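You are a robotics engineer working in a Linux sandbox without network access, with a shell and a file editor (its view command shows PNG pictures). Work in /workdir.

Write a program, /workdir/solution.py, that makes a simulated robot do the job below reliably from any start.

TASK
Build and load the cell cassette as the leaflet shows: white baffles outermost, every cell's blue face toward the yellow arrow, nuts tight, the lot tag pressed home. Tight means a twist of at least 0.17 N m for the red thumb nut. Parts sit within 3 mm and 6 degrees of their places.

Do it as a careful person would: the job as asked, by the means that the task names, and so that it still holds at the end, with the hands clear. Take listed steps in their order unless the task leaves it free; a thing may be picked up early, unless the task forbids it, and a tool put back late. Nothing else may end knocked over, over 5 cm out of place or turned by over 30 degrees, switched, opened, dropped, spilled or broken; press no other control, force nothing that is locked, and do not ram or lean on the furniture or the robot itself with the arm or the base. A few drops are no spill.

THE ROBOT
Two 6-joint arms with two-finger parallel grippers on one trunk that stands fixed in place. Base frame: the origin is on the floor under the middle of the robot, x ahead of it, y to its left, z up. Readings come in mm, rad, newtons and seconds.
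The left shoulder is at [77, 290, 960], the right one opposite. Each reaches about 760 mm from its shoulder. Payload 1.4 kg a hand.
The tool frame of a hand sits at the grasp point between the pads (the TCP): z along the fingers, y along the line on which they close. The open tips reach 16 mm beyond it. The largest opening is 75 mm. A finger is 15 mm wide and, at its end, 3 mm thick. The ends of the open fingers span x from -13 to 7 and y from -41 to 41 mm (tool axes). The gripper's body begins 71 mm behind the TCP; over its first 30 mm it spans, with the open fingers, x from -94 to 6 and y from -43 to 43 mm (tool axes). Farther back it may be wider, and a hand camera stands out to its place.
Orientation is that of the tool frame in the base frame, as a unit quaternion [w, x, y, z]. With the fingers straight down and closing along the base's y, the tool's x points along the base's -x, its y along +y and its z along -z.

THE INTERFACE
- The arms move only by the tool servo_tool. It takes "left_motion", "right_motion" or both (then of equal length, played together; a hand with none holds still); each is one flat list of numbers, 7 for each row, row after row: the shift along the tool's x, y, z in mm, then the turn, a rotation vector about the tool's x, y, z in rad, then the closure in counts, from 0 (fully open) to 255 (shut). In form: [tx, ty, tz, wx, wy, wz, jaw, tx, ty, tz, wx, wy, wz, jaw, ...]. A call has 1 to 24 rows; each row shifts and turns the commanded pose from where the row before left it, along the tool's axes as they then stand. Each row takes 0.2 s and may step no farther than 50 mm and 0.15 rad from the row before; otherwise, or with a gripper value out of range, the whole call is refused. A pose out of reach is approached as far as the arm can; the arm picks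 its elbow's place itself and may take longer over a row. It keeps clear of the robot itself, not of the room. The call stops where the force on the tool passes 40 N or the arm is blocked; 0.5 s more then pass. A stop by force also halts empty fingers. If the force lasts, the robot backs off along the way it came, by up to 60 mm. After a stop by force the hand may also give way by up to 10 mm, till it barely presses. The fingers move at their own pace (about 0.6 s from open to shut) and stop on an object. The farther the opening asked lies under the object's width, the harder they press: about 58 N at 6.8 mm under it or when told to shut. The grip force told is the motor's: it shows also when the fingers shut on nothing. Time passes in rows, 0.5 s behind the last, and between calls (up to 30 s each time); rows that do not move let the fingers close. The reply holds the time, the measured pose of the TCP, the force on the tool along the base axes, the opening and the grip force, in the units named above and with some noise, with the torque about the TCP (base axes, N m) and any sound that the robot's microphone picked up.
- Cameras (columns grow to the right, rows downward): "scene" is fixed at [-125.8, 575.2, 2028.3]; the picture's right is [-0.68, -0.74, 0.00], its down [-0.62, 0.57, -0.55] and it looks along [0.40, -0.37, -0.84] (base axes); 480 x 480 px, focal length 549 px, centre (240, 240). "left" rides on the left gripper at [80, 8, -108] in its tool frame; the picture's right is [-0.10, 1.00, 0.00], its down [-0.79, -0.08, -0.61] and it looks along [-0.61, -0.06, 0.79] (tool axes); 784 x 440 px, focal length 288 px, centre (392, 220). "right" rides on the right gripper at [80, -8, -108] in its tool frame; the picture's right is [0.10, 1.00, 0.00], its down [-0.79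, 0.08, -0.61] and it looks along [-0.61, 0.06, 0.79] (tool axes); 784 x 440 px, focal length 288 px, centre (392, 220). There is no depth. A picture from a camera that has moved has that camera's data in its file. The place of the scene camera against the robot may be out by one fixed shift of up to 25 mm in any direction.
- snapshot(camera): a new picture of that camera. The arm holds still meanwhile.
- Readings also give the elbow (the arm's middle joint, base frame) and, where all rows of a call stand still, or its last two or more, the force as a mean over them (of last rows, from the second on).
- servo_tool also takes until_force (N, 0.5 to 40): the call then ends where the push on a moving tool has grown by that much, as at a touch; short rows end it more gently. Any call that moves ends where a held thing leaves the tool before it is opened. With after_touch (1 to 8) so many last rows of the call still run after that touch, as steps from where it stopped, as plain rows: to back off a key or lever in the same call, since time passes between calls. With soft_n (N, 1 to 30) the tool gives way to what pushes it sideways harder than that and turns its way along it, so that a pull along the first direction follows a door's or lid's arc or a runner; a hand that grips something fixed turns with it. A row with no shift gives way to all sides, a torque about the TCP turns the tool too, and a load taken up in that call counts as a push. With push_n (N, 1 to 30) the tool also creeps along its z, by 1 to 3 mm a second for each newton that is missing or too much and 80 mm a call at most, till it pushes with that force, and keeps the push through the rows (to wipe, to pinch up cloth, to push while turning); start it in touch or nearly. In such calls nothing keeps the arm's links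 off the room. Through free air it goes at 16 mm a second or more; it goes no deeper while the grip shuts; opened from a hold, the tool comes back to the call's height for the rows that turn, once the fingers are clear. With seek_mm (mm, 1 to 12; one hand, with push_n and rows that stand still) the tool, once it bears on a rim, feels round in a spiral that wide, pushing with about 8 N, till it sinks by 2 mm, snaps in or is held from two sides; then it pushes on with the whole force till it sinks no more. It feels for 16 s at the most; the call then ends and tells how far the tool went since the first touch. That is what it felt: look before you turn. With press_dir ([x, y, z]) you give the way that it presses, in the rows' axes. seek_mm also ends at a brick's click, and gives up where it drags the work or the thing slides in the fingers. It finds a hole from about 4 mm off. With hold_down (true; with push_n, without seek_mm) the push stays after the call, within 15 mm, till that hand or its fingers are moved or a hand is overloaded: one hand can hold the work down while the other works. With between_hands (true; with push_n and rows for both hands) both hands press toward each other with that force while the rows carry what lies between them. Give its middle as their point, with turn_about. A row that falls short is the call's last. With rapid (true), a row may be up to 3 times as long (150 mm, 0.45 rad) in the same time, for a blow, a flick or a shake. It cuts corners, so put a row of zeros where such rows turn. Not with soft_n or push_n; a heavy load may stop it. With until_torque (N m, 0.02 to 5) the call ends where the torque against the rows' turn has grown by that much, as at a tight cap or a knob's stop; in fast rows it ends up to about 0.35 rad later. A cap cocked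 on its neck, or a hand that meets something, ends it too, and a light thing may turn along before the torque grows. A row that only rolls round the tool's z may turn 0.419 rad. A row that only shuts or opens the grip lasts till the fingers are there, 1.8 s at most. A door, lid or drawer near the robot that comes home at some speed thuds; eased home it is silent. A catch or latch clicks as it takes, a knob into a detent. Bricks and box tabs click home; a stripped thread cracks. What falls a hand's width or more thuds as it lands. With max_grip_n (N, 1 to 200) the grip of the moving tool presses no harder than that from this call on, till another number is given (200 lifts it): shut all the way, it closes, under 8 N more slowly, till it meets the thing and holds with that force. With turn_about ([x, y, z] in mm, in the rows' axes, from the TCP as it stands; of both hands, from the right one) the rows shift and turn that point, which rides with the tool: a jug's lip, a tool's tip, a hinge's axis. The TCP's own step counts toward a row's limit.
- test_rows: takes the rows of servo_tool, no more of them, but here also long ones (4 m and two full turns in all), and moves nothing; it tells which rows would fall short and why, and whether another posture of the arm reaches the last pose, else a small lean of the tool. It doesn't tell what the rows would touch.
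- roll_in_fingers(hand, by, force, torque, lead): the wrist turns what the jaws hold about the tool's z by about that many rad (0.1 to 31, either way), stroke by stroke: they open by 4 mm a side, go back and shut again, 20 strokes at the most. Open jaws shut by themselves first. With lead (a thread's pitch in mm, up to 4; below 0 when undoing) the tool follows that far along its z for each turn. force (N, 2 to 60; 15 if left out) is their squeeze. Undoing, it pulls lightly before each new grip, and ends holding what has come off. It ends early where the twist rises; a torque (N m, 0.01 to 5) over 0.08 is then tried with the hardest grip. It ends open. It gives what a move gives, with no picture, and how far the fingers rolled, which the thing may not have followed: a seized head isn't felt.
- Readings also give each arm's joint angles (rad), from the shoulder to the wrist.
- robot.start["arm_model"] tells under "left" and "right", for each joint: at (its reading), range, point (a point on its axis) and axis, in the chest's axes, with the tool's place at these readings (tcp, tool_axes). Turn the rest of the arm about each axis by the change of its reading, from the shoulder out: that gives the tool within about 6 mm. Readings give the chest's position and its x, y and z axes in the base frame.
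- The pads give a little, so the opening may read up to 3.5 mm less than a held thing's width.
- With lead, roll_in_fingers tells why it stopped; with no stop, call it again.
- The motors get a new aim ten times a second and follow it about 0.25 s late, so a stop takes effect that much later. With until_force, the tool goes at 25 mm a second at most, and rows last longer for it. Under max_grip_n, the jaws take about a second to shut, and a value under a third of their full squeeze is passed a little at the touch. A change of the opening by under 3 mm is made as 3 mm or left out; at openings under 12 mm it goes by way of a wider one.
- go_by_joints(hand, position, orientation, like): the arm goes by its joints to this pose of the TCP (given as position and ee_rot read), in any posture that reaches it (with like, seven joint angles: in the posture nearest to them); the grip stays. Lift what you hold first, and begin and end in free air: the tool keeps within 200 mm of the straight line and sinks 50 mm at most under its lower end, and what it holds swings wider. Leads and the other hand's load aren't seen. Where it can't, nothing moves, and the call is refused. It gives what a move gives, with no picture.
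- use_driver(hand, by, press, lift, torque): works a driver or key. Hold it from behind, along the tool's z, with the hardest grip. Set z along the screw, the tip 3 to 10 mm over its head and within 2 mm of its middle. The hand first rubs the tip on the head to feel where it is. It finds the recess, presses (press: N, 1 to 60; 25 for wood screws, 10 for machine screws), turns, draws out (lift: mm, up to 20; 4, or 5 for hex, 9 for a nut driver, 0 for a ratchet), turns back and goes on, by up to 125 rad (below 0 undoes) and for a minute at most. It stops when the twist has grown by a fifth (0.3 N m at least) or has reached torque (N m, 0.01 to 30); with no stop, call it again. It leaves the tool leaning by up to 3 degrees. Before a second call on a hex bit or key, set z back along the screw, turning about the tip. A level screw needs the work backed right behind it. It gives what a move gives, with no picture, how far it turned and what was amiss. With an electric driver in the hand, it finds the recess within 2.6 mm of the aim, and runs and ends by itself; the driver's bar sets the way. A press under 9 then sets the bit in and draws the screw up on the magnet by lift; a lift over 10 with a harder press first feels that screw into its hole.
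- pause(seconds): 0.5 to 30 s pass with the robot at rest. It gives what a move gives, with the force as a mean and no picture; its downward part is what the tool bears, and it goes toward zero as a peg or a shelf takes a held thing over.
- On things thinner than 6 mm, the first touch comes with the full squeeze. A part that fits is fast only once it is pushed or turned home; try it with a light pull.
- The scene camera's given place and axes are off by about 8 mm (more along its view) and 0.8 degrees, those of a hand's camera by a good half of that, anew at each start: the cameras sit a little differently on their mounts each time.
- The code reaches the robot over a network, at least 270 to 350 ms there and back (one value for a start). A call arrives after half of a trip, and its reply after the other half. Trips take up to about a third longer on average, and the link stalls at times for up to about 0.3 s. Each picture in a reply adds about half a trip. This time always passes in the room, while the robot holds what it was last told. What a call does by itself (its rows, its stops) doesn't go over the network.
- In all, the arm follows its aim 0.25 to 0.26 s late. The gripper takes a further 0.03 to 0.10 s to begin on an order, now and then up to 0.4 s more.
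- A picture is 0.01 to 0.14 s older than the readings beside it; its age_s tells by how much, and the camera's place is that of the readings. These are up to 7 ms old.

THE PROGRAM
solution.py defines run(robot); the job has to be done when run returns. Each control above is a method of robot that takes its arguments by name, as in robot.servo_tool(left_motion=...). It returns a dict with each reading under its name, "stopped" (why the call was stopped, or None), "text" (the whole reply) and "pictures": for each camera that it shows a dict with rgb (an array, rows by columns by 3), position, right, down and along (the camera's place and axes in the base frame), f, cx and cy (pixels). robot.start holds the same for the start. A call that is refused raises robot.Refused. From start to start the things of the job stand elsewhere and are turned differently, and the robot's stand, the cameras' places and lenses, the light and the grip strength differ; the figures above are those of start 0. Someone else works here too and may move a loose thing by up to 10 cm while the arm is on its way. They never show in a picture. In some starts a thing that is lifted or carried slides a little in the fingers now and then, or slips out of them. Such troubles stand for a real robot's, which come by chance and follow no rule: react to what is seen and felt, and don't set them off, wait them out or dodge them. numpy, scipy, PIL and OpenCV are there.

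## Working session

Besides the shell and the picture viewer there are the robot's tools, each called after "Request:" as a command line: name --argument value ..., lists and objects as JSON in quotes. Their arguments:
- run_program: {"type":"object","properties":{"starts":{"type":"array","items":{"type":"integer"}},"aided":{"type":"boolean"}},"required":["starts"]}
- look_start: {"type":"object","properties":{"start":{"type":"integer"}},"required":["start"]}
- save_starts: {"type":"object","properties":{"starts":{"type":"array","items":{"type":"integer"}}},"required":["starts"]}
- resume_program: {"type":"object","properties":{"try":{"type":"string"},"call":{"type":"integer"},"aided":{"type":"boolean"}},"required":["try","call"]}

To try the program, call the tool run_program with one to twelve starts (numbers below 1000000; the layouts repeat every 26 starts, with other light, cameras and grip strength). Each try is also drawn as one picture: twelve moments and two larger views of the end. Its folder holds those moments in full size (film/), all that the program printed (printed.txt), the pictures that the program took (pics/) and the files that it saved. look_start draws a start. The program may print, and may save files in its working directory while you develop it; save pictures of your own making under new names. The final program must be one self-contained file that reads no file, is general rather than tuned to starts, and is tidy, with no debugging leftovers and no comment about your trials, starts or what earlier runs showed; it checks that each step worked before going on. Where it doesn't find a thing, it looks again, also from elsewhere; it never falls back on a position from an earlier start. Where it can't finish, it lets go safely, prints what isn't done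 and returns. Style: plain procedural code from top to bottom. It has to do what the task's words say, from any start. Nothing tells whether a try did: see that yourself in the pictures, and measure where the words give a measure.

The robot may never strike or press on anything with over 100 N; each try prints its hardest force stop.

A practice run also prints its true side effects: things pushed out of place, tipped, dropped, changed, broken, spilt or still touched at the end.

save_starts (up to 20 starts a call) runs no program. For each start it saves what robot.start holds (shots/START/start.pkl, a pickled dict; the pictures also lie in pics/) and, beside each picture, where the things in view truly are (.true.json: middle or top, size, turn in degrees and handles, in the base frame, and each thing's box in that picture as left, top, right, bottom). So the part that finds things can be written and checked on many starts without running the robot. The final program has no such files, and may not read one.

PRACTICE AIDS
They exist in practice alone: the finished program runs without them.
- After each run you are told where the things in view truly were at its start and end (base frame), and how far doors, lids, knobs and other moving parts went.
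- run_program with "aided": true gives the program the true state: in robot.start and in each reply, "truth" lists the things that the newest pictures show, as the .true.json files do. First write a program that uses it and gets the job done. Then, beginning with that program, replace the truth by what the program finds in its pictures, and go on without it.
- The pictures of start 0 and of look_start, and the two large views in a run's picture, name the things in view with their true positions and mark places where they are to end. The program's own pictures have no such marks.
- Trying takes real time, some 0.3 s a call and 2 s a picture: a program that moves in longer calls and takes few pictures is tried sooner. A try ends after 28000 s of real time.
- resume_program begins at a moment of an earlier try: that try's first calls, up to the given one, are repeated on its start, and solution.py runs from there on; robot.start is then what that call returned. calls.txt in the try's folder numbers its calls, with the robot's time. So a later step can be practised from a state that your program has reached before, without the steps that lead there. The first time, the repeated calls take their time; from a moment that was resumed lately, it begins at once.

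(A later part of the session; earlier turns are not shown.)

```bash
cd /workdir && cat src/10_math.py src/20_shapes.py src/30_belief.py
```

```text
"""Builds and loads the cell cassette.

Every part has a small model made of convex solids. The hand cameras fit these models to the edges
and colours in their pictures, and one Kalman filter keeps the poses of the parts together with the
errors of the arms and of the camera mounts. Lengths are in mm, angles in rad unless they say
otherwise, and a pose is a 4 x 4 matrix.
"""
import contextlib
import itertools
import math

import cv2
import numpy as np
from scipy.optimize import linear_sum_assignment
from scipy.spatial import ConvexHull
from scipy.spatial.transform import Rotation

HANDS = ("left", "right")
SIDE = {"left": 1, "right": -1}
OTHER = {"left": "right", "right": "left"}
TABLE = 740.0
DEG = math.pi / 180
X, Y, Z = 0, 1, 2
rng = np.random.default_rng(0)


# ---------------------------------------------------------------- poses

def frame(rot, at):
    m = np.eye(4)
    m[:3, :3], m[:3, 3] = rot, at
    return m


def shift(x=0.0, y=0.0, z=0.0):
    m = np.eye(4)
    m[:3, 3] = x, y, z
    return m


def turn(axis, angle):
    i, j = (axis + 1) % 3, (axis + 2) % 3
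    m = np.eye(4)
    m[i, i] = m[j, j] = math.cos(angle)
    m[j, i] = math.sin(angle)
    m[i, j] = -m[j, i]
    return m


def on_table(x, y, yaw):
    return shift(x, y, TABLE) @ turn(Z, yaw)


def inverse(m):
    return frame(m[:3, :3].T, -m[:3, :3].T @ m[:3, 3])


def carry(m, points):
    return np.asarray(points, float) @ m[:3, :3].T + m[:3, 3]


def twist(v):
    """The pose that shifts by v[:3] and turns by the rotation vector v[3:]."""
    return frame(cv2.Rodrigues(np.array(v[3:], float))[0], v[:3])


def untwist(m):
    return np.r_[m[:3, 3], Rotation.from_matrix(m[:3, :3]).as_rotvec()]


def adjoint(m):
    """Carries a small twist from the frame m into the frame in which m is given."""
    a = np.zeros((6, 6))
    a[:3, :3] = a[3:, 3:] = m[:3, :3]
    a[:3, 3:] = np.cross(m[:3, 3], m[:3, :3].T).T
    return a


def heading(m):
    return math.atan2(m[1, 0], m[0, 0])


def wrap(angle):
    return (angle + math.pi) % (2 * math.pi) - math.pi


def norm(v, axis=-1):
    return np.linalg.norm(v, axis=axis)


def spread(mm, degrees):
    """Standard deviations of a twist, from one or three shifts and one or three turns."""
    return np.r_[np.broadcast_to(mm, 3), np.broadcast_to(degrees, 3) * DEG]


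DOWN = turn(Y, math.pi)


def tool_at(x, y, z, azimuth=0.0, lean=0.0):
    """A tool pose whose fingers lean from straight down toward the azimuth, away from the camera."""
    return shift(x, y, z) @ turn(Z, azimuth) @ turn(Y, -lean) @ DOWN


# ---------------------------------------------------------------- kinematics

UPPER_ARM, FOREARM, FOREARM_BEND = 264.0, math.hypot(245, 60), math.atan2(60, 245)
LOWEST = np.array([-2.0, -1.3, 0.42, -1.38, 0.2, -1.92])
HIGHEST = np.array([2.4, 1.9, 2.8, 1.40, 2.94, 1.92])


def forward(hand, q):
    """The pose of the TCP as the robot reckons it from the six joints."""
    s = SIDE[hand]
    return (shift(60, 300 * s, 960) @ turn(Z, -s * q[0]) @ shift(20) @ turn(Y, q[1]) @ shift(z=UPPER_ARM)
            @ turn(Y, q[2] - math.pi / 2) @ shift(245, 0, 60) @ turn(Y, q[3] - math.pi / 2) @ shift(z=-74)
            @ turn(X, s * (q[4] - math.pi / 2)) @ turn(Z, s * q[5]) @ DOWN @ shift(44, 0, 166.3))


def backward(hand, tool):
    """The joints for one or many poses of the TCP. Beyond reach the elbow comes out below its straight angle."""
    s = SIDE[hand]
    tx, tz = np.moveaxis(tool[..., :3, 0], -1, 0), np.moveaxis(tool[..., :3, 2], -1, 0)
    wx, wy, wz = np.moveaxis(tool[..., :3, :] @ (-44, 0, -166.3, 1) - (60, 300 * s, 960), -1, 0)
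    azimuth = np.arctan2(wy, wx)
    ca, sa = np.cos(azimuth), np.sin(azimuth)
    side = np.arcsin(np.clip(ca * tz[1] - sa * tz[0], -1, 1))
    pitch = np.arctan2(ca * tz[0] + sa * tz[1], -tz[2])
    cp, sp = np.cos(pitch), np.sin(pitch)
    out, up = np.hypot(wx, wy) - 74 * sp - 20, wz + 74 * cp
    cosine = (out ** 2 + up ** 2 - UPPER_ARM ** 2 - FOREARM ** 2) / (2 * UPPER_ARM * FOREARM)
    bend = np.arccos(np.clip(cosine, -1, 1))
    shoulder = np.arctan2(out, up) - np.arctan2(FOREARM * np.sin(bend), UPPER_ARM + FOREARM * np.cos(bend))
    elbow = bend + FOREARM_BEND - np.sqrt(2 * np.maximum(0, cosine - 1))
    level = np.array([-cp * ca, -cp * sa, -sp])
    roll = np.arctan2((tx * np.cross(tz, level, axis=0)).sum(0), (tx * level).sum(0))
    return np.stack([-s * azimuth, shoulder, elbow, math.pi - pitch - shoulder - elbow,
                     math.pi / 2 + s * side, -s * roll], -1)


def leeway(q):
    """How far the joints stay inside their working range; the last 100 mm before the arm is straight count as 1 rad."""
    bend = q[..., 2] - FOREARM_BEND
    return np.minimum(np.minimum(q - LOWEST, HIGHEST - q).min(-1), 0.645 * bend * abs(bend) - 0.07)


# ---------------------------------------------------------------- models

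COLOURS = ("dark", "white", "teal", "red", "yellow", "blue", "table", "grey")


def box(x0, x1, y0, y1, z0, z1):
    return list(itertools.product((x0, x1), (y0, y1), (z0, z1)))


def slab(x, y, z0, z1):
    return box(-x, x, -y, y, z0, z1)


def tooth(x0, x1, y0, y1, z0, z1, cut0, cut1, rise):
    """A box whose top edges at both x ends are chamfered."""
    return box(x0, x1, y0, y1, z0, z1 - rise) + [(x, y, z1) for x in (x0 + cut0, x1 - cut1) for y in (y0, y1)]


def across(points):
    return [(y, x, z) for x, y, z in points]


def circle(x, y, z, radius, n=24):
    return [(x + radius * math.cos(a), y + radius * math.sin(a), z) for a in np.arange(n) * 2 * math.pi / n]


def rod(x, radius, z0, z1, n=24):
    return circle(x, 0, z0, radius, n) + circle(x, 0, z1, radius, n)


def teeth(y0, y1, z0, z1, end=100.0, bevel=3):
    """A row of teeth that leaves nine slots."""
    return [tooth(max(22 * k + 2.5, -end), min(22 * k + 19.5, end), y0, y1, z0, z1,
                  3 if k > -5 else bevel, 3 if k < 4 else bevel, 4) for k in range(-5, 5)]


def inside(planes, points, margin=1e-6):
    return (points @ planes[:, :3].T + planes[:, 3] < margin).all(1)


def skin(points, gap):
    """Points all over the surface of a convex solid, about a gap apart."""
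    hull = ConvexHull(np.array(points, float))
    found = []
    for a, b, c in hull.points[hull.simplices]:
        n = math.ceil(max(norm(a - b), norm(b - c), norm(c - a)) / gap * 2)
        i, j = np.tril_indices(n + 1)
        found.append(a + np.outer(i / n, b - a) + np.outer(j / n, c - b))
    found = np.concatenate([hull.points] + found)
    return found[np.unique((found / gap).round(), axis=0, return_index=True)[1]]


def model(solids, marks=(), step=4.0, sharp=0.85):
    """Prepares a model from convex solids and drawn outlines, each given as (points, colour).

    A colour may be a dict by face normal. The edges are sampled; each sample has a probe inside
    both of its faces, where the picture should show that face's colour.
    """
    hulls = [ConvexHull(np.array(points, float)) for points, _ in solids]
    planes = [np.unique(hull.equations.round(7), axis=0) for hull in hulls]
    lines = []
    for hull, (_, colour) in zip(hulls, solids):
        for i, j in np.ndindex(hull.neighbors.shape):
            other = hull.neighbors[i, j]
            normals = hull.equations[[i, other], :3]
            if other > i and normals[0] @ normals[1] < 0.99999:
                a, b = hull.points[np.delete(hull.simplices[i], j)]
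                inward = np.cross(normals, b - a) / norm(b - a)
                inward *= -np.sign((inward * normals[::-1]).sum(1))[:, None]
                paint = [colour.get(tuple(n.round().astype(int))) if isinstance(colour, dict) else colour
                         for n in normals]
                inward *= np.minimum(((hull.points - a) @ inward.T).max(0) / 2, 7)[:, None]
                lines.append((a, b, normals, inward, paint, False))
    for points, colour in marks:
        points = np.array(points, float)
        for a, b in zip(points, np.roll(points, -1, 0)):
            inward = 2 * np.cross((0, 0, 1), b - a) / norm(b - a)
            lines.append((a, b, np.eye(3)[[2, 2]], np.array([inward, inward]), [colour, None], True))
    rows = []
    for a, b, normals, inward, paint, drawn in lines:
        n = max(1, round(norm(b - a) / step))
        paint = [COLOURS.index(c) if c else -1 for c in paint]
        rows += [(a + (b - a) * (k + 0.5) / n, (b - a) / n, normals, inward, paint, drawn) for k in range(n)]
    at, along, normals, inward, paint, drawn = (np.array(column) for column in zip(*rows))
    ring = [at + 0.2 * (math.cos(a) * normals[:, 0] + math.sin(a) * inward[:, 0] / norm(inward[:, :1]))
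            for a in np.arange(24) * math.pi / 12 + 0.01]
    buried = sum(np.any([inside(p, r) for p in planes], 0).astype(int) for r in ring)
    smooth = ~drawn & ((normals[:, 0] * normals[:, 1]).sum(1) > sharp)
    keep = drawn | (buried < 12) | (~smooth & (buried > 12) & (buried < 23))
    probes = at[:, None] + inward
    covered = np.any([inside(p, (probes + 0.2 * normals).reshape(-1, 3)) for p in planes], 0)
    paint[covered.reshape(-1, 2)] = -1
    boxes = np.array([(hull.min_bound, hull.max_bound) for hull in hulls])
    return {"at": at[keep], "along": along[keep], "normals": normals[keep], "probes": probes[keep],
            "paint": paint[keep], "smooth": smooth[keep], "planes": planes, "boxes": boxes,
            "low": boxes.min((0, 1)), "high": boxes.max((0, 1)), "solids": [hull.points for hull in hulls],
            "skin": np.concatenate([skin(hull.points, 2.5 * step) for hull in hulls])}


def base_model():
    solids = [(box(-156, 130, -84, 84, 0, 10), "dark"), (box(-156, -126, -84, 84, 10, 16), "dark")]
    for k in (-1, 1):
        solids += [(t, None) for t in teeth(35 * k, 45 * k, 10, 20)]
        solids.append((rod(STUD * k, 3, 10, STUD_TOP - 0.9, 16), None))
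        for x in (-STUD, STUD):
            solids.append((tooth(x + 6.5, x + 11.5, 48 * k, 72 * k, 10, 16, 2.5, 0, 3), None))
            solids.append((tooth(x - 11.5, x - 6.5, 48 * k, 72 * k, 10, 16, 0, 2.5, 3), None))
    label = [(-154, -5, 16.1), (-128, -5, 16.1), (-128, 45.4, 16.1), (-154, 45.4, 16.1)]
    return model(solids, [(label, "yellow"), (circle(*TAG_HOLE, 16.1, 4.4, 12), None)])


def finger_model(k):
    """A finger whose pad lies in the plane y = 0 and whose back is on the side k."""
    tip = [(7.3, 3, 14.5), (7.3, 0, 14.8), (-3.9, 3, 14.7), (-3.9, 0, 15), (-16.7, 0, 0.3), (-16.7, 3, 0.3)]
    knuckle = [(7.4, 7.7, -12.6), (7.4, 0, -12.6), (-28.4, 0.8, -12.6)]
    root = [(7.6, 25.2, -54.9), (7.3, 25.4, -65.9), (7.3, 0, -65.9), (-57, 25.2, -66.6), (-67, 3.3, -55), (-67, 3.3, -66)]
    return model([(np.array(solid) * (1, k, 1), "dark") for solid in (tip + knuckle, knuckle + root)], step=2, sharp=-2)


STUD, STUD_TOP, PITCH, TAG_HOLE = 114.0, 101.0, 22.0, (-141.3, -55.3)
UP, FRONT, BACK = (0, 0, 1), (-1, 0, 0), (1, 0, 0)
MODELS = {
    "base": base_model(),
    "rack": model([(slab(104, 70, 0, 8), "dark")] + [(t, None) for k in (-1, 1) for t in teeth(40 * k, 50 * k, 8, 30, bevel=0)]),
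    "stand": model([(slab(45, 60, 0, 8), "dark")] + [(box(x + 6.5 * i, x + 12.5 * i, 28 * k, 52 * k, 8, 23.5), "dark")
                                                     for x, i, k in itertools.product((-27, 27), (-1, 1), (-1, 1))]),
    "block": model([(slab(18, 18, 0, 16), "dark")], [(circle(0, 0, 16.1, 4.9, 12), None)], step=3),
    "end plate": model([(solid, {UP: "white"}) for solid in (
        slab(6, 84, 0, 44), across(tooth(-65, 65, -6, 6, 44, 66, 2, 2, 3)), across(tooth(76, 84, -6, 6, 44, 66, 2, 0, 3)),
        across(tooth(-84, -76, -6, 6, 44, 66, 0, 2, 3)))], [(circle(0, 0, 66.1, 3.8, 12), None)], step=3),
    "comb": model([(solid, "teal") for solid in [box(-124, 124, -8.9, 0.6, 0, 14)] + teeth(0.6, 9, 0, 14, 101.5)], step=3),
    "cell": model([(slab(1.5, 64, 0, 64), {UP: "white", FRONT: "blue", BACK: "grey"})], step=3),
    "baffle": model([(slab(1.5, 64, 0, 64), {UP: "white", FRONT: "grey", BACK: "grey"})], step=3),
    "bar": model([(slab(128, 11, 0, 10), "dark")], [(circle(k * STUD, 0, 10.1, 3.8, 12), None) for k in (-1, 1)]),
    "nut": model([(rod(0, 12.5, 5, 14), "red"), (rod(0, 6.5, 0, 5, 16), None)], [(circle(0, 0, 14.1, 3.7, 12), None)], step=3),
    "tag": model([(rod(0, 8.4, 0.3, 13.7), "yellow"), (rod(0, 3.8, -9, 0.3, 16) + circle(0, 0, -10, 3, 16), "yellow")], step=2),
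}


# ---------------------------------------------------------------- what is known, and how well

parent, local, shape, place_in_state = {}, {}, {}, {}
arm_error = {hand: np.zeros(15) for hand in HANDS}
joints, seen_from, table_colour, listed_mount, listed_shift = {}, {}, {}, {}, {}
state = {"cov": np.zeros((0, 0)), "leaflet": [], "snapped": False}
ARM_SPREAD = np.r_[np.full(6, 3.5 * DEG), np.full(3, 2 * DEG), spread(40, 0.5)]
ARM_MISFIT = spread(1.0, 0.2)


def joint_error(q, e):
    """By how much the links stand off the joint readings q, through offsets and sag."""
    upper, fore = np.sin(q[..., 1:2]) - 0.5, np.sin(q[..., 1:2] + q[..., 2:3] - FOREARM_BEND) - 0.9
    return e[:6] + upper * (0, e[6], 0, 0, 0, 0) + fore * (0, e[7], e[8], 0, 0, 0)


def trunk_error(e):
    return shift(60, 0, 960) @ twist(e[9:]) @ shift(-60, 0, -960)


def true_tool(hand, q, error=None):
    """Where the TCP truly is at these joint readings."""
    e = arm_error[hand] if error is None else error
    return trunk_error(e) @ forward(hand, q + joint_error(q, e))


def joints_for(hand, tool):
    """The joint readings at which the TCP is truly at this pose, or at each of many."""
    e = arm_error[hand]
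    q = links = backward(hand, inverse(trunk_error(e)) @ tool @ inverse(local[hand]))
    for _ in range(3):
        q = links - joint_error(q, e)
    return q


def set_joints(hand, q):
    joints[hand] = q
    local[hand + " arm"] = true_tool(hand, q)


def world(name):
    return local[name] if parent[name] is None else world(parent[name]) @ local[name]


def lineage(name):
    return [] if name is None else [name] + lineage(parent[name])


def family(name):
    """The things that are modelled and ride on this one, itself included."""
    return [n for n in shape if name in lineage(n)]


def put(name, holder, pose, sigma=0.0, about=None):
    """Sets a thing's pose in its holder's frame and forgets what was known of it."""
    if name not in place_in_state:
        size, n = (15 if name.endswith(" arm") else 6), len(state["cov"])
        place_in_state[name] = slice(n, n + size)
        state["cov"] = np.pad(state["cov"], (0, size))
    parent[name], local[name] = holder, pose
    state["cov"][place_in_state[name], :] = state["cov"][:, place_in_state[name]] = 0
    loosen(name, sigma, about)


def loosen(name, sigma, about=None):
    """Adds uncertainty to a thing, along its own axes or those of a frame given in the world."""
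    part = place_in_state[name]
    added = np.eye(part.stop - part.start) * np.square(sigma)
    if about is not None:
        a = adjoint(inverse(world(name)) @ about)
        added = a @ added @ a.T
    state["cov"][part, part] += added


def loosen_on_table(name, mm, degrees):
    loosen(name, spread((mm, mm, 0.1), (0.03, 0.03, degrees)), shift(*world(name)[:3, 3]))


def remember():
    return dict(local), dict(arm_error), state["cov"].copy()


def restore(memory):
    local.update(memory[0])
    arm_error.update(memory[1])
    state["cov"] = memory[2].copy()


def nudge(step):
    for name, part in place_in_state.items():
        if name.endswith(" arm"):
            hand = name.split()[0]
            arm_error[hand] = arm_error[hand] + step[part]
            set_joints(hand, joints[hand])
        elif step[part].any():
            local[name] = local[name] @ twist(step[part])


def arm_jacobian(hand):
    back = inverse(local[hand + " arm"])
    columns = []
    for e in np.eye(15) * 1e-5:
        d = back @ true_tool(hand, joints[hand], arm_error[hand] + e)
        columns.append(np.r_[d[:3, 3], d[2, 1], d[0, 2], d[1, 0]] / 1e-5)
    return np.array(columns).T


def arm_jacobians():
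    return {hand + " arm": arm_jacobian(hand) for hand in HANDS}


def sensitivity(name, eye, arms):
    """How each number of the state moves a thing against a camera, as a twist in the thing's frame."""
    a, back = np.zeros((6, len(state["cov"]))), inverse(world(name))
    for sign, leaf in ((1, name), (-1, eye)):
        for node in lineage(leaf):
            block = sign * adjoint(back @ world(node))
            a[:, place_in_state[node]] += block @ arms[node] if node in arms else block
    return a


def tie(name, eye, arms):
    """Lets a thing's place on the table share the doubt about the camera that it was read from."""
    level, part = adjoint(inverse(world(name)) @ shift(*world(name)[:3, 3])), place_in_state[name]
    f = np.eye(len(state["cov"]))
    f[part] -= level @ np.diag([1, 1, 0, 0, 0, 1]) @ np.linalg.inv(level) @ sensitivity(name, eye, arms)
    state["cov"] = f @ state["cov"] @ f.T


def set_opening(hand, width):
    for k, name in ((1, " finger a"), (-1, " finger b")):
        local[hand + name] = shift(y=k * SIDE[hand] * width / 2)


def kind(name):
    return name.rstrip(" 0123456789")


def add(name, holder, pose, sigma=0.0, body=None):
    shape[name] = body or MODELS[kind(name)]
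    put(name, holder, pose, sigma)


def hand_over(name, holder, sigma):
    """Lets a thing ride on another holder, or on none, from where it is now."""
    put(name, holder, world(name) if holder is None else inverse(world(holder)) @ world(name), sigma)


def usual_joints(hand):
    return backward(hand, tool_at(400, 220 * SIDE[hand], 860))


def doubt_arm(hand, share):
    """An arm's errors may turn the tool by degrees, but they shift the TCP only a little."""
    put(hand + " arm", None, np.eye(4), share * ARM_SPREAD)
    set_joints(hand, usual_joints(hand))
    part = place_in_state[hand + " arm"]
    cov, slope = state["cov"][part, part], arm_jacobian(hand)[:3]
    cov -= cov @ slope.T @ np.linalg.solve(slope @ cov @ slope.T + (7 * share) ** 2 * np.eye(3), slope @ cov)


def recentre():
    """Shifts and turns all that is known so that both TCPs are about where the robot reads them."""
    believed = np.array([true_tool(hand, usual_joints(hand))[:3, 3] for hand in HANDS])
    dx, dy, _ = believed[0] - believed[1]
    move = shift(400) @ turn(Z, math.atan2(dx, dy)) @ shift(*-believed.mean(0)[:2])
    for hand in HANDS:
        e = arm_error[hand]
        arm_error[hand] = np.r_[e[:9], untwist(shift(-60, 0, -960) @ move @ trunk_error(e) @ shift(60, 0, 960))]
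        doubt_arm(hand, 0.4)
    for name in shape:
        if parent[name] is None:
            put(name, None, move @ local[name])
            loosen_on_table(name, 8, 2)


def add_hand(hand):
    s = SIDE[hand]
    doubt_arm(hand, 1.0)
    put(hand, hand + " arm", np.eye(4))
    put(hand + " eye", hand, listed_mount[hand], spread((5, 5, 7), 0.6))
    add(hand + " finger a", hand, np.eye(4), body=finger_model(s))
    add(hand + " finger b", hand, np.eye(4), body=finger_model(-s))
    for finger, k in ((" a", s), (" b", -s)):
        heel = [(x, y * k, z) for x, z, thick in ((-16.8, -0.5, 3), (-94, -49, 22), (-94, -62, 22), (-50, -62, 22)) for y in (0, thick)]
        add(hand + " heel" + finger, hand + " finger" + finger, np.eye(4), body=model([(heel, None)], step=2))
    add(hand + " carriage", hand + " finger a", np.eye(4), body=model([(box(-50, 10, -37 * s, 23 * s, -77, -62), None)]))
    add(hand + " body", hand, np.eye(4), body=model([(box(-94, 9, -43, 43, -240, -73), None),
                                                     (box(9, 85, 2 * s, 14 * s, -128, -114), None)], step=5))
    add(hand + " camera", hand + " eye", np.eye(4), body=model([(slab(14, 14, -26, -2), None)]))
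```

```bash
cd /workdir && cat src/40_vision.py src/45_find.py
```

```text
# ---------------------------------------------------------------- pictures

def camera_pose(hand, picture):
    u, _, v = np.linalg.svd(np.array([picture["right"], picture["down"], picture["along"]]).T)
    return frame(u @ v, picture["position"] - listed_shift[hand])


def distances(mask):
    return cv2.distanceTransform((~mask).astype(np.uint8), cv2.DIST_L2, 3).clip(0, 1000)


def learn_table_colour(view):
    """The bare table has the commonest of the bright colours in the work area."""
    spots = np.array(list(itertools.product(range(340, 640, 8), range(-480, 480, 8), [TABLE])))
    uv = project(view, carry(inverse(world(view["hand"] + " eye")), spots)).astype(int)
    uv = uv[in_picture(view, uv)]
    pixels = view["image"][uv[:, 1], uv[:, 0]]
    pixels = pixels[pixels[:, 1:].min(1) > 0.6 * np.percentile(pixels[:, 1:].min(1), 95)]
    table_colour[view["hand"]] = np.median(pixels[pixels[:, 2] >= pixels[:, 0]], 0)


def colour_masks(view):
    """Sorts the pixels by their colour against that of the table, in the order of COLOURS."""
    c = np.log((view["image"] + 8) / (table_colour[view["hand"]] + 8))
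    light, warm, green = c.mean(2), c[..., 0] - c[..., 2], c[..., 1] - (c[..., 0] + c[..., 2]) / 2
    bare = (abs(warm) < 0.12) & (abs(green) < 0.07) & (light > -0.6)
    nearby = [cv2.blur(cv2.blur(layer.astype(np.float32), (81, 81)), (81, 81)) for layer in (light * bare, bare)]
    light = light - nearby[0] / (nearby[1] + 0.01)
    neutral = (warm > 0.1) & (warm < 0.75) & (abs(green) < 0.2)
    return [(light < -0.75) | (neutral & (light < -0.08)), neutral & (light > -0.08), (green > 0.2) & (warm < 0.1),
            (warm > 0.65) & (green < -0.17), (warm > 0.9) & (green > 0.2),
            (light < -0.4) & (warm < 0.05) & (green < -0.05), bare, neutral]


def make_view(hand, picture, width):
    """Takes in a picture: the distance of each pixel to edges of eight directions and to each colour."""
    image = cv2.GaussianBlur(picture["rgb"].astype(np.float32), (0, 0), 0.7)
    view = {"hand": hand, "image": image, "width": width, "f": picture["f"], "anchored": False,
            "centre": np.array([picture["cx"], picture["cy"]]) - 0.5,
            "joints": backward(hand, camera_pose(hand, picture) @ inverse(listed_mount[hand]))}
    stand_at(view)
    if hand not in table_colour:
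        learn_table_colour(view)
    view["floor"] = 0.35 * float(table_colour[hand].mean())
    scale = (1 / (cv2.blur(image.mean(2), (5, 5)) + view["floor"]))[..., None] / 4
    gx, gy = cv2.Sobel(image, cv2.CV_32F, 1, 0) * scale, cv2.Sobel(image, cv2.CV_32F, 0, 1) * scale
    view["faint"] = max(0.03, 3 * float(np.median(np.sqrt((gx ** 2 + gy ** 2).sum(2)))))
    edges = cv2.Canny((gx * 4000).astype(np.int16), (gy * 4000).astype(np.int16),
                      2400 * view["faint"], 4000 * view["faint"], L2gradient=True) > 0
    angle = np.arctan2(2 * (gx * gy).sum(2), (gx ** 2 - gy ** 2).sum(2))[edges]
    maps = []
    for k in range(8):
        alike = edges.copy()
        alike[edges] = abs(wrap(angle - k * math.pi / 4)) < 0.75
        maps.append(distances(alike))
    view["maps"] = np.array(maps + [distances(mask) for mask in colour_masks(view)])
    return view


def stand_at(view):
    """Puts the arm where it took the picture. Its unmodelled error fades as the posture changes."""
    hand = view["hand"]
    kept = math.exp(-norm(view["joints"] - seen_from.get(hand, 9)) / 0.6)
    part = place_in_state[hand]
    state["cov"][part, :] *= kept
    state["cov"][:, part] *= kept
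    local[hand] = twist(untwist(local[hand]) * kept)
    loosen(hand, ARM_MISFIT * math.sqrt(1.02 - kept ** 2))
    seen_from[hand] = view["joints"]
    set_joints(hand, view["joints"])
    set_opening(hand, view["width"])


def project(view, points):
    return points[..., :2] / np.maximum(points[..., 2:], 5) * view["f"] + view["centre"]


def tangents(points, along):
    t = along[..., :2] * points[..., 2:] - points[..., :2] * along[..., 2:]
    return t / (norm(t)[..., None] + 1e-9)


def in_picture(view, uv, border=4):
    height, width = view["image"].shape[:2]
    return (uv[..., 0] > border) & (uv[..., 0] < width - border - 1) & (uv[..., 1] > border) \
        & (uv[..., 1] < height - border - 1)


def behind(body, points, eye, margin):
    """Which points a model hides from the eye, all in the model's frame."""
    hidden = np.zeros(len(points), bool)
    with np.errstate(divide="ignore", invalid="ignore"):
        ends = (np.array([body["low"] - 2, body["high"] + 2])[:, None] - points) / (eye - points)
        near = np.flatnonzero(np.maximum(ends.min(0).max(1), 0) < np.minimum(ends.max(0).min(1), 1))
        points = points[near]
        for planes in body["planes"] if len(near) else ():
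            rate = planes[:, :3] @ (eye - points).T
            t = (margin - planes[:, 3:] - planes[:, :3] @ points.T) / rate
            hidden[near] |= np.where(rate < 0, t, 0).max(0).clip(0) < np.where(rate >= 0, t, 1).min(0).clip(None, 1)
    return hidden


def unhidden(name, points, eye, blockers):
    """The indices of those points of a thing that none of the blockers hides from the point eye."""
    k, pose = np.arange(len(points)), world(name)
    for other in blockers:
        if len(k):
            back = inverse(world(other))
            k = k[~behind(shape[other], carry(back @ pose, points[k]), carry(back, eye), -0.05 if other == name else 0.7)]
    return k


def exposed(name, eye, blockers, view=None):
    """The edge samples of a thing that show from the point eye, and the colour probes beside them."""
    m, pose = shape[name], world(name)
    rays = carry(inverse(pose), eye) - m["at"]
    facing = (m["normals"] * rays[:, None]).sum(2) / norm(rays)[:, None]
    k = np.flatnonzero(np.where(m["smooth"], facing.prod(1) < 0, facing.max(1) > 0))
    if view:
        points = carry(inverse(world(view["hand"] + " eye")) @ pose, m["at"][k])
        k = k[(points[:, 2] > 15) & in_picture(view, project(view, points))]
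    k = k[unhidden(name, m["at"][k], eye, blockers)]
    painted = (m["paint"][k] >= 0) & (facing[k] > 0.33)
    probes = m["probes"][k][painted]
    shown = unhidden(name, probes, eye, blockers)
    return {"at": m["at"][k], "along": m["along"][k], "probes": probes[shown], "paint": m["paint"][k][painted][shown]}


def visible(view, name):
    return exposed(name, world(view["hand"] + " eye")[:3, 3], shape, view)


def closeness(view, sample, rots, ats, blur, ignored=None):
    """For many poses in the camera's frame: how near the samples fall to fitting edges and colours."""
    rots = rots.transpose(0, 2, 1).astype(np.float32)
    points = sample["at"].astype(np.float32) @ rots + ats[:, None].astype(np.float32)
    t = tangents(points, sample["along"].astype(np.float32) @ rots)
    direction = np.round(np.arctan2(t[..., 0], -t[..., 1]) * 8 / math.pi).astype(int) % 8
    probes = sample["probes"].astype(np.float32) @ rots + ats[:, None].astype(np.float32)
    scores = []
    for where, layer in ((points, direction), (probes, 8 + sample["paint"])):
        if where.shape[1]:
            uv = project(view, where).round().astype(int)
            usable = in_picture(view, uv, 0)
            u, v = uv[..., 0] * usable, uv[..., 1] * usable
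            if ignored is not None:
                usable &= ~ignored[v, u]
            scores.append(np.where(usable, 1 / (1 + (view["maps"][layer, v, u] / blur) ** 2), 0.3).mean(1))
    return np.mean(scores, 0)


def thinned(sample, count):
    edge = rng.permutation(len(sample["at"]))[:count]
    probe = rng.permutation(len(sample["paint"]))[:count // 2]
    return {key: values[edge if key in ("at", "along") else probe] for key, values in sample.items()}


def gathered(pose, samples):
    """The samples of several things in one frame."""
    parts = []
    for name, s in samples.items():
        m = inverse(pose) @ world(name)
        parts.append((carry(m, s["at"]), s["along"] @ m[:3, :3].T, carry(m, s["probes"]), s["paint"]))
    return dict(zip(("at", "along", "probes", "paint"), map(np.concatenate, zip(*parts))))


def search(view, sample, seen, cov):
    """The twist within the uncertainty cov that lays the samples best onto the picture."""
    values, vectors = np.linalg.eigh(cov)
    root = vectors * np.sqrt(values.clip(0))
    sample = thinned(sample, 240)
    start = project(view, carry(seen, sample["at"]))
    reach = math.sqrt(sum(np.median(norm(project(view, carry(seen @ twist(c), sample["at"])) - start)) ** 2
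                          for c in root.T))
    count = int(min(1200, 100 + 50 * reach))
    best, size = np.zeros((1, 6)), 1.2
    while size * reach > 0.7:
        draws = np.r_[best, best[rng.integers(len(best), size=count)] + size * rng.normal(size=(count, 6))]
        steps = draws @ root.T
        score = closeness(view, sample, seen[:3, :3] @ Rotation.from_rotvec(steps[:, 3:]).as_matrix(),
                          carry(seen, steps[:, :3]), max(1.5, 0.3 * size * reach)) - 0.003 * (draws ** 2).sum(1)
        best = draws[np.argsort(-score)[:count // 16]]
        size *= 0.65
    return root @ best[0]


def edge_offsets(view, uv, t, reach):
    """Looks across each projected edge for the nearest good step in the picture: offset, strength and contrast.

    Blur moves a step toward its darker side by about a pixel times the contrast; that is taken off.
    """
    n = np.c_[-t[:, 1], t[:, 0]]
    s = np.arange(-2 * reach - 1.5, 2 * reach + 1.6, 0.5)
    strip = 0
    for aside in (-1.2, 0, 1.2):
        at = ((uv + aside * t)[:, None] + s[:, None] * n[:, None]).astype(np.float32)
        strip = strip + cv2.remap(view["image"], at, None, cv2.INTER_LINEAR, borderMode=cv2.BORDER_REPLICATE) / 3
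    rise = norm(strip[:, 4:] - strip[:, :-4])
    strength = rise[:, 1:-1] / (strip[:, 3:-3].mean(2) + view["floor"]) / view["faint"]
    peak = (rise[:, 1:-1] > rise[:, :-2]) & (rise[:, 1:-1] >= rise[:, 2:]) & (strength > 0.8)
    merit = peak * np.sqrt(strength) * np.exp(-0.5 * (s[3:-3] / reach) ** 2)
    i, j = np.arange(len(uv)), merit.argmax(1)
    a, b, c = rise[i, j], rise[i, j + 1], rise[i, j + 2]
    before, after = strip[i, j].mean(1), strip[i, j + 6].mean(1)
    contrast = (before - after) / (before + after + 10)
    return s[j + 3] + 0.25 * (a - c) / np.minimum(a - 2 * b + c, -1e-6) - contrast, strength[i, j] * peak[i, j], contrast


def evidence(view, sample, seen, reach):
    """What the edges say about a thing's pose: information matrix, pull, and how well they agree.

    The edges of the worst of the three directions count for half of that, so that a shift along a
    long thing shows. Blur lets a thing look a little larger or smaller, so its size tells its
    distance only roughly.
    """
    points, along = carry(seen, sample["at"]), sample["along"] @ seen[:3, :3].T
    uv, t = project(view, points), tangents(points, along)
    length = norm(project(view, points + along) - uv)
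    offset, strength, contrast = edge_offsets(view, uv, t, reach)
    n = np.c_[-t[:, 1], t[:, 0]]
    pull = np.c_[n, -(n * points[:, :2]).sum(1) / points[:, 2]] * view["f"] / points[:, 2:] @ seen[:3, :3]
    jac = np.c_[pull, np.cross(sample["at"], pull)]
    weight = np.minimum(length / 12, 1) * np.minimum(strength / 3, 1) / (1 + (offset / (0.6 * reach)) ** 2) ** 2 / 0.3
    met, axis = length * ((strength > 0) & (abs(offset) < 1.1)), abs(sample["along"]).argmax(1)
    agree = (met.sum() / length.sum() + ((np.bincount(axis, met) + 13) / (np.bincount(axis, length) + 15)).min()) / 2
    swell = (n * (uv - uv.mean(0))).sum(1) / (norm(uv - uv.mean(0)).mean() + 1)
    jac = np.c_[jac, 0.25 * swell, 0.4 * contrast]
    info, pull = jac.T @ (jac * weight[:, None]), jac.T @ (weight * offset)
    gain = info[:6, 6:] @ np.linalg.inv(info[6:, 6:] + np.eye(2))
    return info[:6, :6] - gain @ info[6:, :6], pull[:6] - gain @ pull[6:], agree, length.sum()


def fit(view, names):
    """Fits things that move together, the first leading, and updates the state.

    Returns for each: the share of its edges that are met, that of its colours, and its edges' length.
    """
    hand = view["hand"]
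    eye = hand + " eye"
    result = {name: (0.0, 0.0, 0.0) for name in names}
    sample = gathered(world(names[0]), {name: visible(view, name) for name in names})
    if len(sample["at"]) < 8:
        return result
    cov = state["cov"]
    a = sensitivity(names[0], eye, arm_jacobians())
    doubt = a @ cov @ a.T + np.diag(spread(0.05, 0.01) ** 2)
    moved = cov @ a.T @ np.linalg.solve(doubt, search(view, sample, inverse(world(eye)) @ world(names[0]), doubt))
    nudge(moved)
    for i, reach in enumerate((3.0, 2.2, 1.6, 1.2, 1.2)):
        if i in (0, 3):
            samples = {name: s for name in names for s in [visible(view, name)] if len(s["at"]) > 3}
            arms = arm_jacobians()
            slopes = {name: sensitivity(name, eye, arms) for name in samples}
        info, pull = np.zeros_like(cov), np.zeros(len(cov))
        for name, s in samples.items():
            seen = inverse(world(eye)) @ world(name)
            h, g, agree, length = evidence(view, s, seen, reach)
            info += slopes[name].T @ h @ slopes[name]
            pull += slopes[name].T @ g
            uv = project(view, carry(seen, s["probes"])).round().astype(int)
            k = in_picture(view, uv, 0)
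            shaded = np.where(s["paint"][k] == COLOURS.index("white"), COLOURS.index("grey"), s["paint"][k])
            coloured = (view["maps"][8 + shaded, uv[k, 1], uv[k, 0]] < 1.2).mean() if k.sum() > 3 else agree
            result[name] = (agree, coloured, length)
        used = np.flatnonzero(info.any(0))
        info = info[np.ix_(used, used)]
        gain = cov[:, used] @ np.linalg.inv(np.eye(len(used)) + info @ cov[np.ix_(used, used)])
        step = gain @ (pull[used] + info @ moved[used]) - moved
        nudge(step)
        moved += step
    cov = cov - gain @ info @ cov[used]
    state["cov"] = (cov + cov.T) / 2
    return result


# ---------------------------------------------------------------- finding things on the table

LYING = {"tag": shift(z=8.5) @ turn(Y, math.pi / 2) @ shift(z=-7)}
PLATES = [f"cell {k}" for k in range(1, 8)] + ["baffle 1", "baffle 2"]
CONTENTS = {"rack": {name: shift(PITCH * (k - 4), 0, 8) for k, name in enumerate(PLATES)},
            "stand": {"end plate 1": shift(-27, 0, 8), "end plate 2": shift(27, 0, 8)}}
THINGS = ["base", "rack", "stand", "comb 1", "comb 2", "bar", "nut 1", "nut 2", "tag", "block"]
IN_SLOT = spread((0.3, 1.5, 0.2), (0.1, 0.7, 0.3))
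IN_GRIP = spread((1.0, 0.15, 1.0), (0.4, 1.0, 0.4))
SLIP = spread((1.5, 0.25, 1.5), (0.7, 2.3, 0.7))


def rating(result):
    """The agreement of edges and colours over several things, and the length of their edges in pixels."""
    edges, colours, length = np.array(list(result.values())).T
    return (0.6 * edges + 0.4 * colours) @ length / (length.sum() + 1e-6), length.sum()


def unsettle(view, name, doubt):
    """Allows for a thing having moved in the ways that are open to it, and the camera until it is anchored."""
    if parent[name] is None:
        loosen_on_table(name, 3 * doubt, 1.5 * doubt)
        loosen(view["hand"], spread(2, 0.4) * min(doubt, 3) * (not view["anchored"]))
    elif parent[name] in HANDS:
        loosen(name, SLIP * doubt, world(parent[name]))
    else:
        loosen(name, spread(1.2, 1.0) * doubt)


def count_teeth(view, name):
    """A comb's edges fit almost as well one tooth off, so the colours round its ends decide."""
    camera, others = world(view["hand"] + " eye"), set(shape) - {name}
    spots = np.array([(x, -4, 7) for x in range(-147, 148, 2)], float)
    spots = spots[unhidden(name, spots, camera[:3, 3], others)]
    uv = project(view, carry(inverse(camera) @ world(name), spots)).round().astype(int)
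    spots, (u, v) = spots[in_picture(view, uv)], uv[in_picture(view, uv)].T
    teal, bare = (view["maps"][8 + COLOURS.index(colour), v, u] == 0 for colour in ("teal", "table"))
    teal &= ~taken_pixels(view, set(shape) - {other for other in others if kind(other) == "comb"})[v, u]
    eye, wrong = carry(inverse(world(name)), camera[:3, 3]), {}
    for step in (0, -PITCH, PITCH):
        covered = behind(shape[name], spots - (step, 0, 0), eye - (step, 0, 0), 0.0)
        wrong[step] = (covered & bare).sum() + (teal & ~covered).sum() + 4 * bool(step)
    note("  tooth", name, list(wrong.values()))
    local[name] = local[name] @ shift(min(wrong, key=wrong.get))


def confirm(view, name):
    """Fits a thing with what it holds, looking farther off while the fit is poor, and keeps a good result.

    A farther fit must be clearly better. Returns whether the thing is there, or None if too little of it shows.
    """
    start, needed, best = remember(), 0.0, None
    for doubt in (0, 1, 4):
        unsettle(view, name, doubt)
        quality, length = rating(fit(view, with_contents(name)))
        note("  fit", name, doubt, quality, length) if length else 0
        weight = 120 if parent[name] in HANDS else length
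        if quality > 0.68 + 0.02 * doubt and length > 25 and weight * (quality - 0.5) > needed:
            needed, best = weight * (quality - 0.47) + 6, remember()
        restore(start)
        if length <= 25 and not doubt:
            return None
        if best and quality > 0.85:
            break
    if best:
        restore(best)
        view["anchored"] |= parent[name] is None and length > 200
        if kind(name) == "comb" and parent[name] != "base":
            count_teeth(view, name)
    return bool(best)


def taken_pixels(view, but):
    """The part of the picture that known things and the hands take up."""
    mask = np.zeros(view["image"].shape[:2], np.uint8)
    for name in set(shape) - set(but):
        for solid in shape[name]["solids"]:
            points = carry(inverse(world(view["hand"] + " eye")) @ world(name), solid)
            if points[:, 2].min() > 5:
                cv2.fillConvexPoly(mask, cv2.convexHull(project(view, points).round().astype(np.int32)), 1)
    return cv2.dilate(mask, np.ones((3, 3))) > 0


def table_points(view, uv, height):
    """Where the rays through these pixels meet the level planes at these heights."""
    camera = world(view["hand"] + " eye")
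    rays = np.c_[(uv - view["centre"]) / view["f"], np.ones(len(uv))] @ camera[:3, :3].T
    return camera[:3, 3] + rays * ((height - camera[2, 3]) / np.minimum(rays[:, 2], -1e-3))[:, None]


def likely_places(view, sample, taken):
    """The few places (x, y, yaw) on the table at which the samples best explain the free pixels."""
    back = inverse(world(view["hand"] + " eye"))
    places = []
    for colour in np.unique(sample["paint"]):
        pixels = np.argwhere((view["maps"][8 + colour] == 0) & ~taken)[:, ::-1]
        probes = sample["probes"][sample["paint"] == colour]
        probes = probes[rng.integers(len(probes), size=len(pixels))]
        at = table_points(view, pixels, TABLE + probes[:, 2])
        k = np.flatnonzero((at[:, 0] > 150) & (at[:, 0] < 800) & (abs(at[:, 1]) < 750))
        if len(k) > 5:
            k, yaw = rng.choice(k, 3000), rng.uniform(-math.pi, math.pi, 3000)
            off = (probes[k, 0] + 1j * probes[k, 1]) * np.exp(1j * yaw)
            places.append(np.c_[at[k, 0] - off.real, at[k, 1] - off.imag, yaw])
    if not places:
        return []
    places, sample = np.concatenate(places), thinned(sample, 160)
    radius = norm(sample["at"][:, :2]).max()
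    size = max(0.06 * radius, 2.5)
    for count in (40, 24, 12, 8, 5):
        rots = back[:3, :3] @ Rotation.from_rotvec(np.outer(places[:, 2], UP)).as_matrix()
        ats = carry(back, np.c_[places[:, :2], np.full(len(places), TABLE)])
        score, best = closeness(view, sample, rots, ats, max(1.5, 0.6 * size), taken), []
        while len(best) < count and score.max() > 0:
            best.append(places[score.argmax()])
            apart = norm(places[:, :2] - best[-1][:2]) + radius * abs(wrap(places[:, 2] - best[-1][2]))
            score[apart < 6 + 0.08 * radius] = 0
        places = np.repeat(best, 60, 0)
        places[np.arange(len(places)) % 60 > 0] += rng.normal(size=(59 * len(best), 3)) * (size, size, size / radius)
        size *= 0.65
    return best + [place + (0, 0, math.pi) for place in best[:2]]


def stands_free(view, name):
    """The share of bare table among the free pixels just round a thing."""
    outline = taken_pixels(view, set(shape) - set(family(name))).astype(np.uint8)
    ring = (cv2.dilate(outline, np.ones((9, 9))) > cv2.dilate(outline, np.ones((5, 5)))) & ~taken_pixels(view, ())
    return (view["maps"][8 + COLOURS.index("table")][ring] < 1.2).mean() if ring.any() else 0.0


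def find(view, name, within=np.inf):
    """Searches the picture for a thing on the table, with what it holds, this far from where it was."""
    known, memory, holder = name in shape, remember(), parent.get(name)
    if not known:
        add(name, None, np.eye(4))
        for part, pose in CONTENTS.get(name, {}).items():
            add(part, name, pose, IN_SLOT)
    names, before = with_contents(name), world(name)[:2, 3]
    rest = LYING.get(kind(name), np.eye(4))
    put(name, None, rest)
    sample = gathered(np.eye(4), {n: exposed(n, (0, 0, 1e6), names) for n in names})
    whole = norm(sample["along"]).sum()
    fresh, best, arms = remember(), (0.0, None), arm_jacobians()
    for x, y, yaw in likely_places(view, sample, taken_pixels(view, names)):
        if norm(before - (x, y)) > within:
            continue
        restore(fresh)
        put(name, None, on_table(x, y, yaw) @ rest)
        tie(name, view["hand"] + " eye", arms)
        loosen_on_table(name, 4, 250 / norm(sample["at"][:, :2]).max())
        quality, length = rating(fit(view, names))
        share = length / whole * norm(world(name)[:3, 3] - world(view["hand"] + " eye")[:3, 3]) / view["f"]
        free = stands_free(view, name)
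        note("find", name, x, y, yaw / DEG, quality, share, free)
        if quality > 0.8 and share > 0.45 and free > 0.65 and quality + 0.3 * free > best[0]:
            best = quality + 0.3 * free, remember()
    if best[1]:
        restore(best[1])
    elif known:
        parent[name] = holder
        restore(memory)
    else:
        restore(fresh)
        for n in names:
            del shape[n]
    return bool(best[1])


def with_contents(name):
    return [name] + [n for n in family(name) if n != name]


def take_in(view):
    """Sets the camera by the known things in its picture, the clearest first. Returns what was confirmed."""
    roots = [name for name in shape if parent[name] is None]
    eye = world(view["hand"] + " eye")[:3, 3]
    roots.sort(key=lambda name: -len(visible(view, name)["at"]) / norm(world(name)[:3, 3] - eye))
    return {name: confirm(view, name) for name in roots}


def white_feet(view):
    """Where something white that is no part seems to stand on the table, as the leaflet does."""
    white = (view["maps"][8 + COLOURS.index("white")] == 0) & ~taken_pixels(view, ())
    white = cv2.morphologyEx(white.astype(np.uint8), cv2.MORPH_OPEN, np.ones((5, 5))) > 0
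    feet = table_points(view, np.argwhere(white & (view["maps"][8 + COLOURS.index("table")] < 4))[:, ::-1], TABLE)
    return feet[(feet[:, 0] > 560) & (feet[:, 0] < 900) & (abs(feet[:, 1]) < 450), :2]


def count_blue(view):
    """For both faces of the plate in each slot of the rack: how many spots look blue, and how many show."""
    tally, camera = np.zeros((9, 2, 2)), world(view["hand"] + " eye")
    eye = carry(inverse(world("rack")), camera[:3, 3])
    for slot, (face, k) in itertools.product(range(9), enumerate((-1, 1))):
        spots = np.array(list(itertools.product([PITCH * (slot - 4) + 4.5 * k], range(-54, 55, 9), range(30, 67, 4))))
        if (eye - spots[0])[0] * k > 0.2 * norm(eye - spots[0]):
            spots = spots[unhidden("rack", spots, camera[:3, 3], shape)]
            uv = project(view, carry(inverse(camera) @ world("rack"), spots)).round().astype(int)
            u, v = uv[in_picture(view, uv)].T
            tally[slot, face] = (view["maps"][8 + COLOURS.index("blue"), v, u] < 1.2).sum(), len(u)
    return tally


def sort_plates(tally):
    """The seven plates with a blue face are the cells. Returns whether the colours were clear."""
    blue = tally[..., 0] / (tally[..., 1] + 5)
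    order = np.argsort(-blue.max(1))
    note("blue", blue.T.ravel())
    for name, slot in zip(PLATES, order):
        put(name, "rack", shift(PITCH * (slot - 4), 0, 8) @ turn(Z, math.pi * blue[slot].argmax()), IN_SLOT)
    return blue[order[6]].max() > 2 * blue[order[7]].max() + 0.1
```

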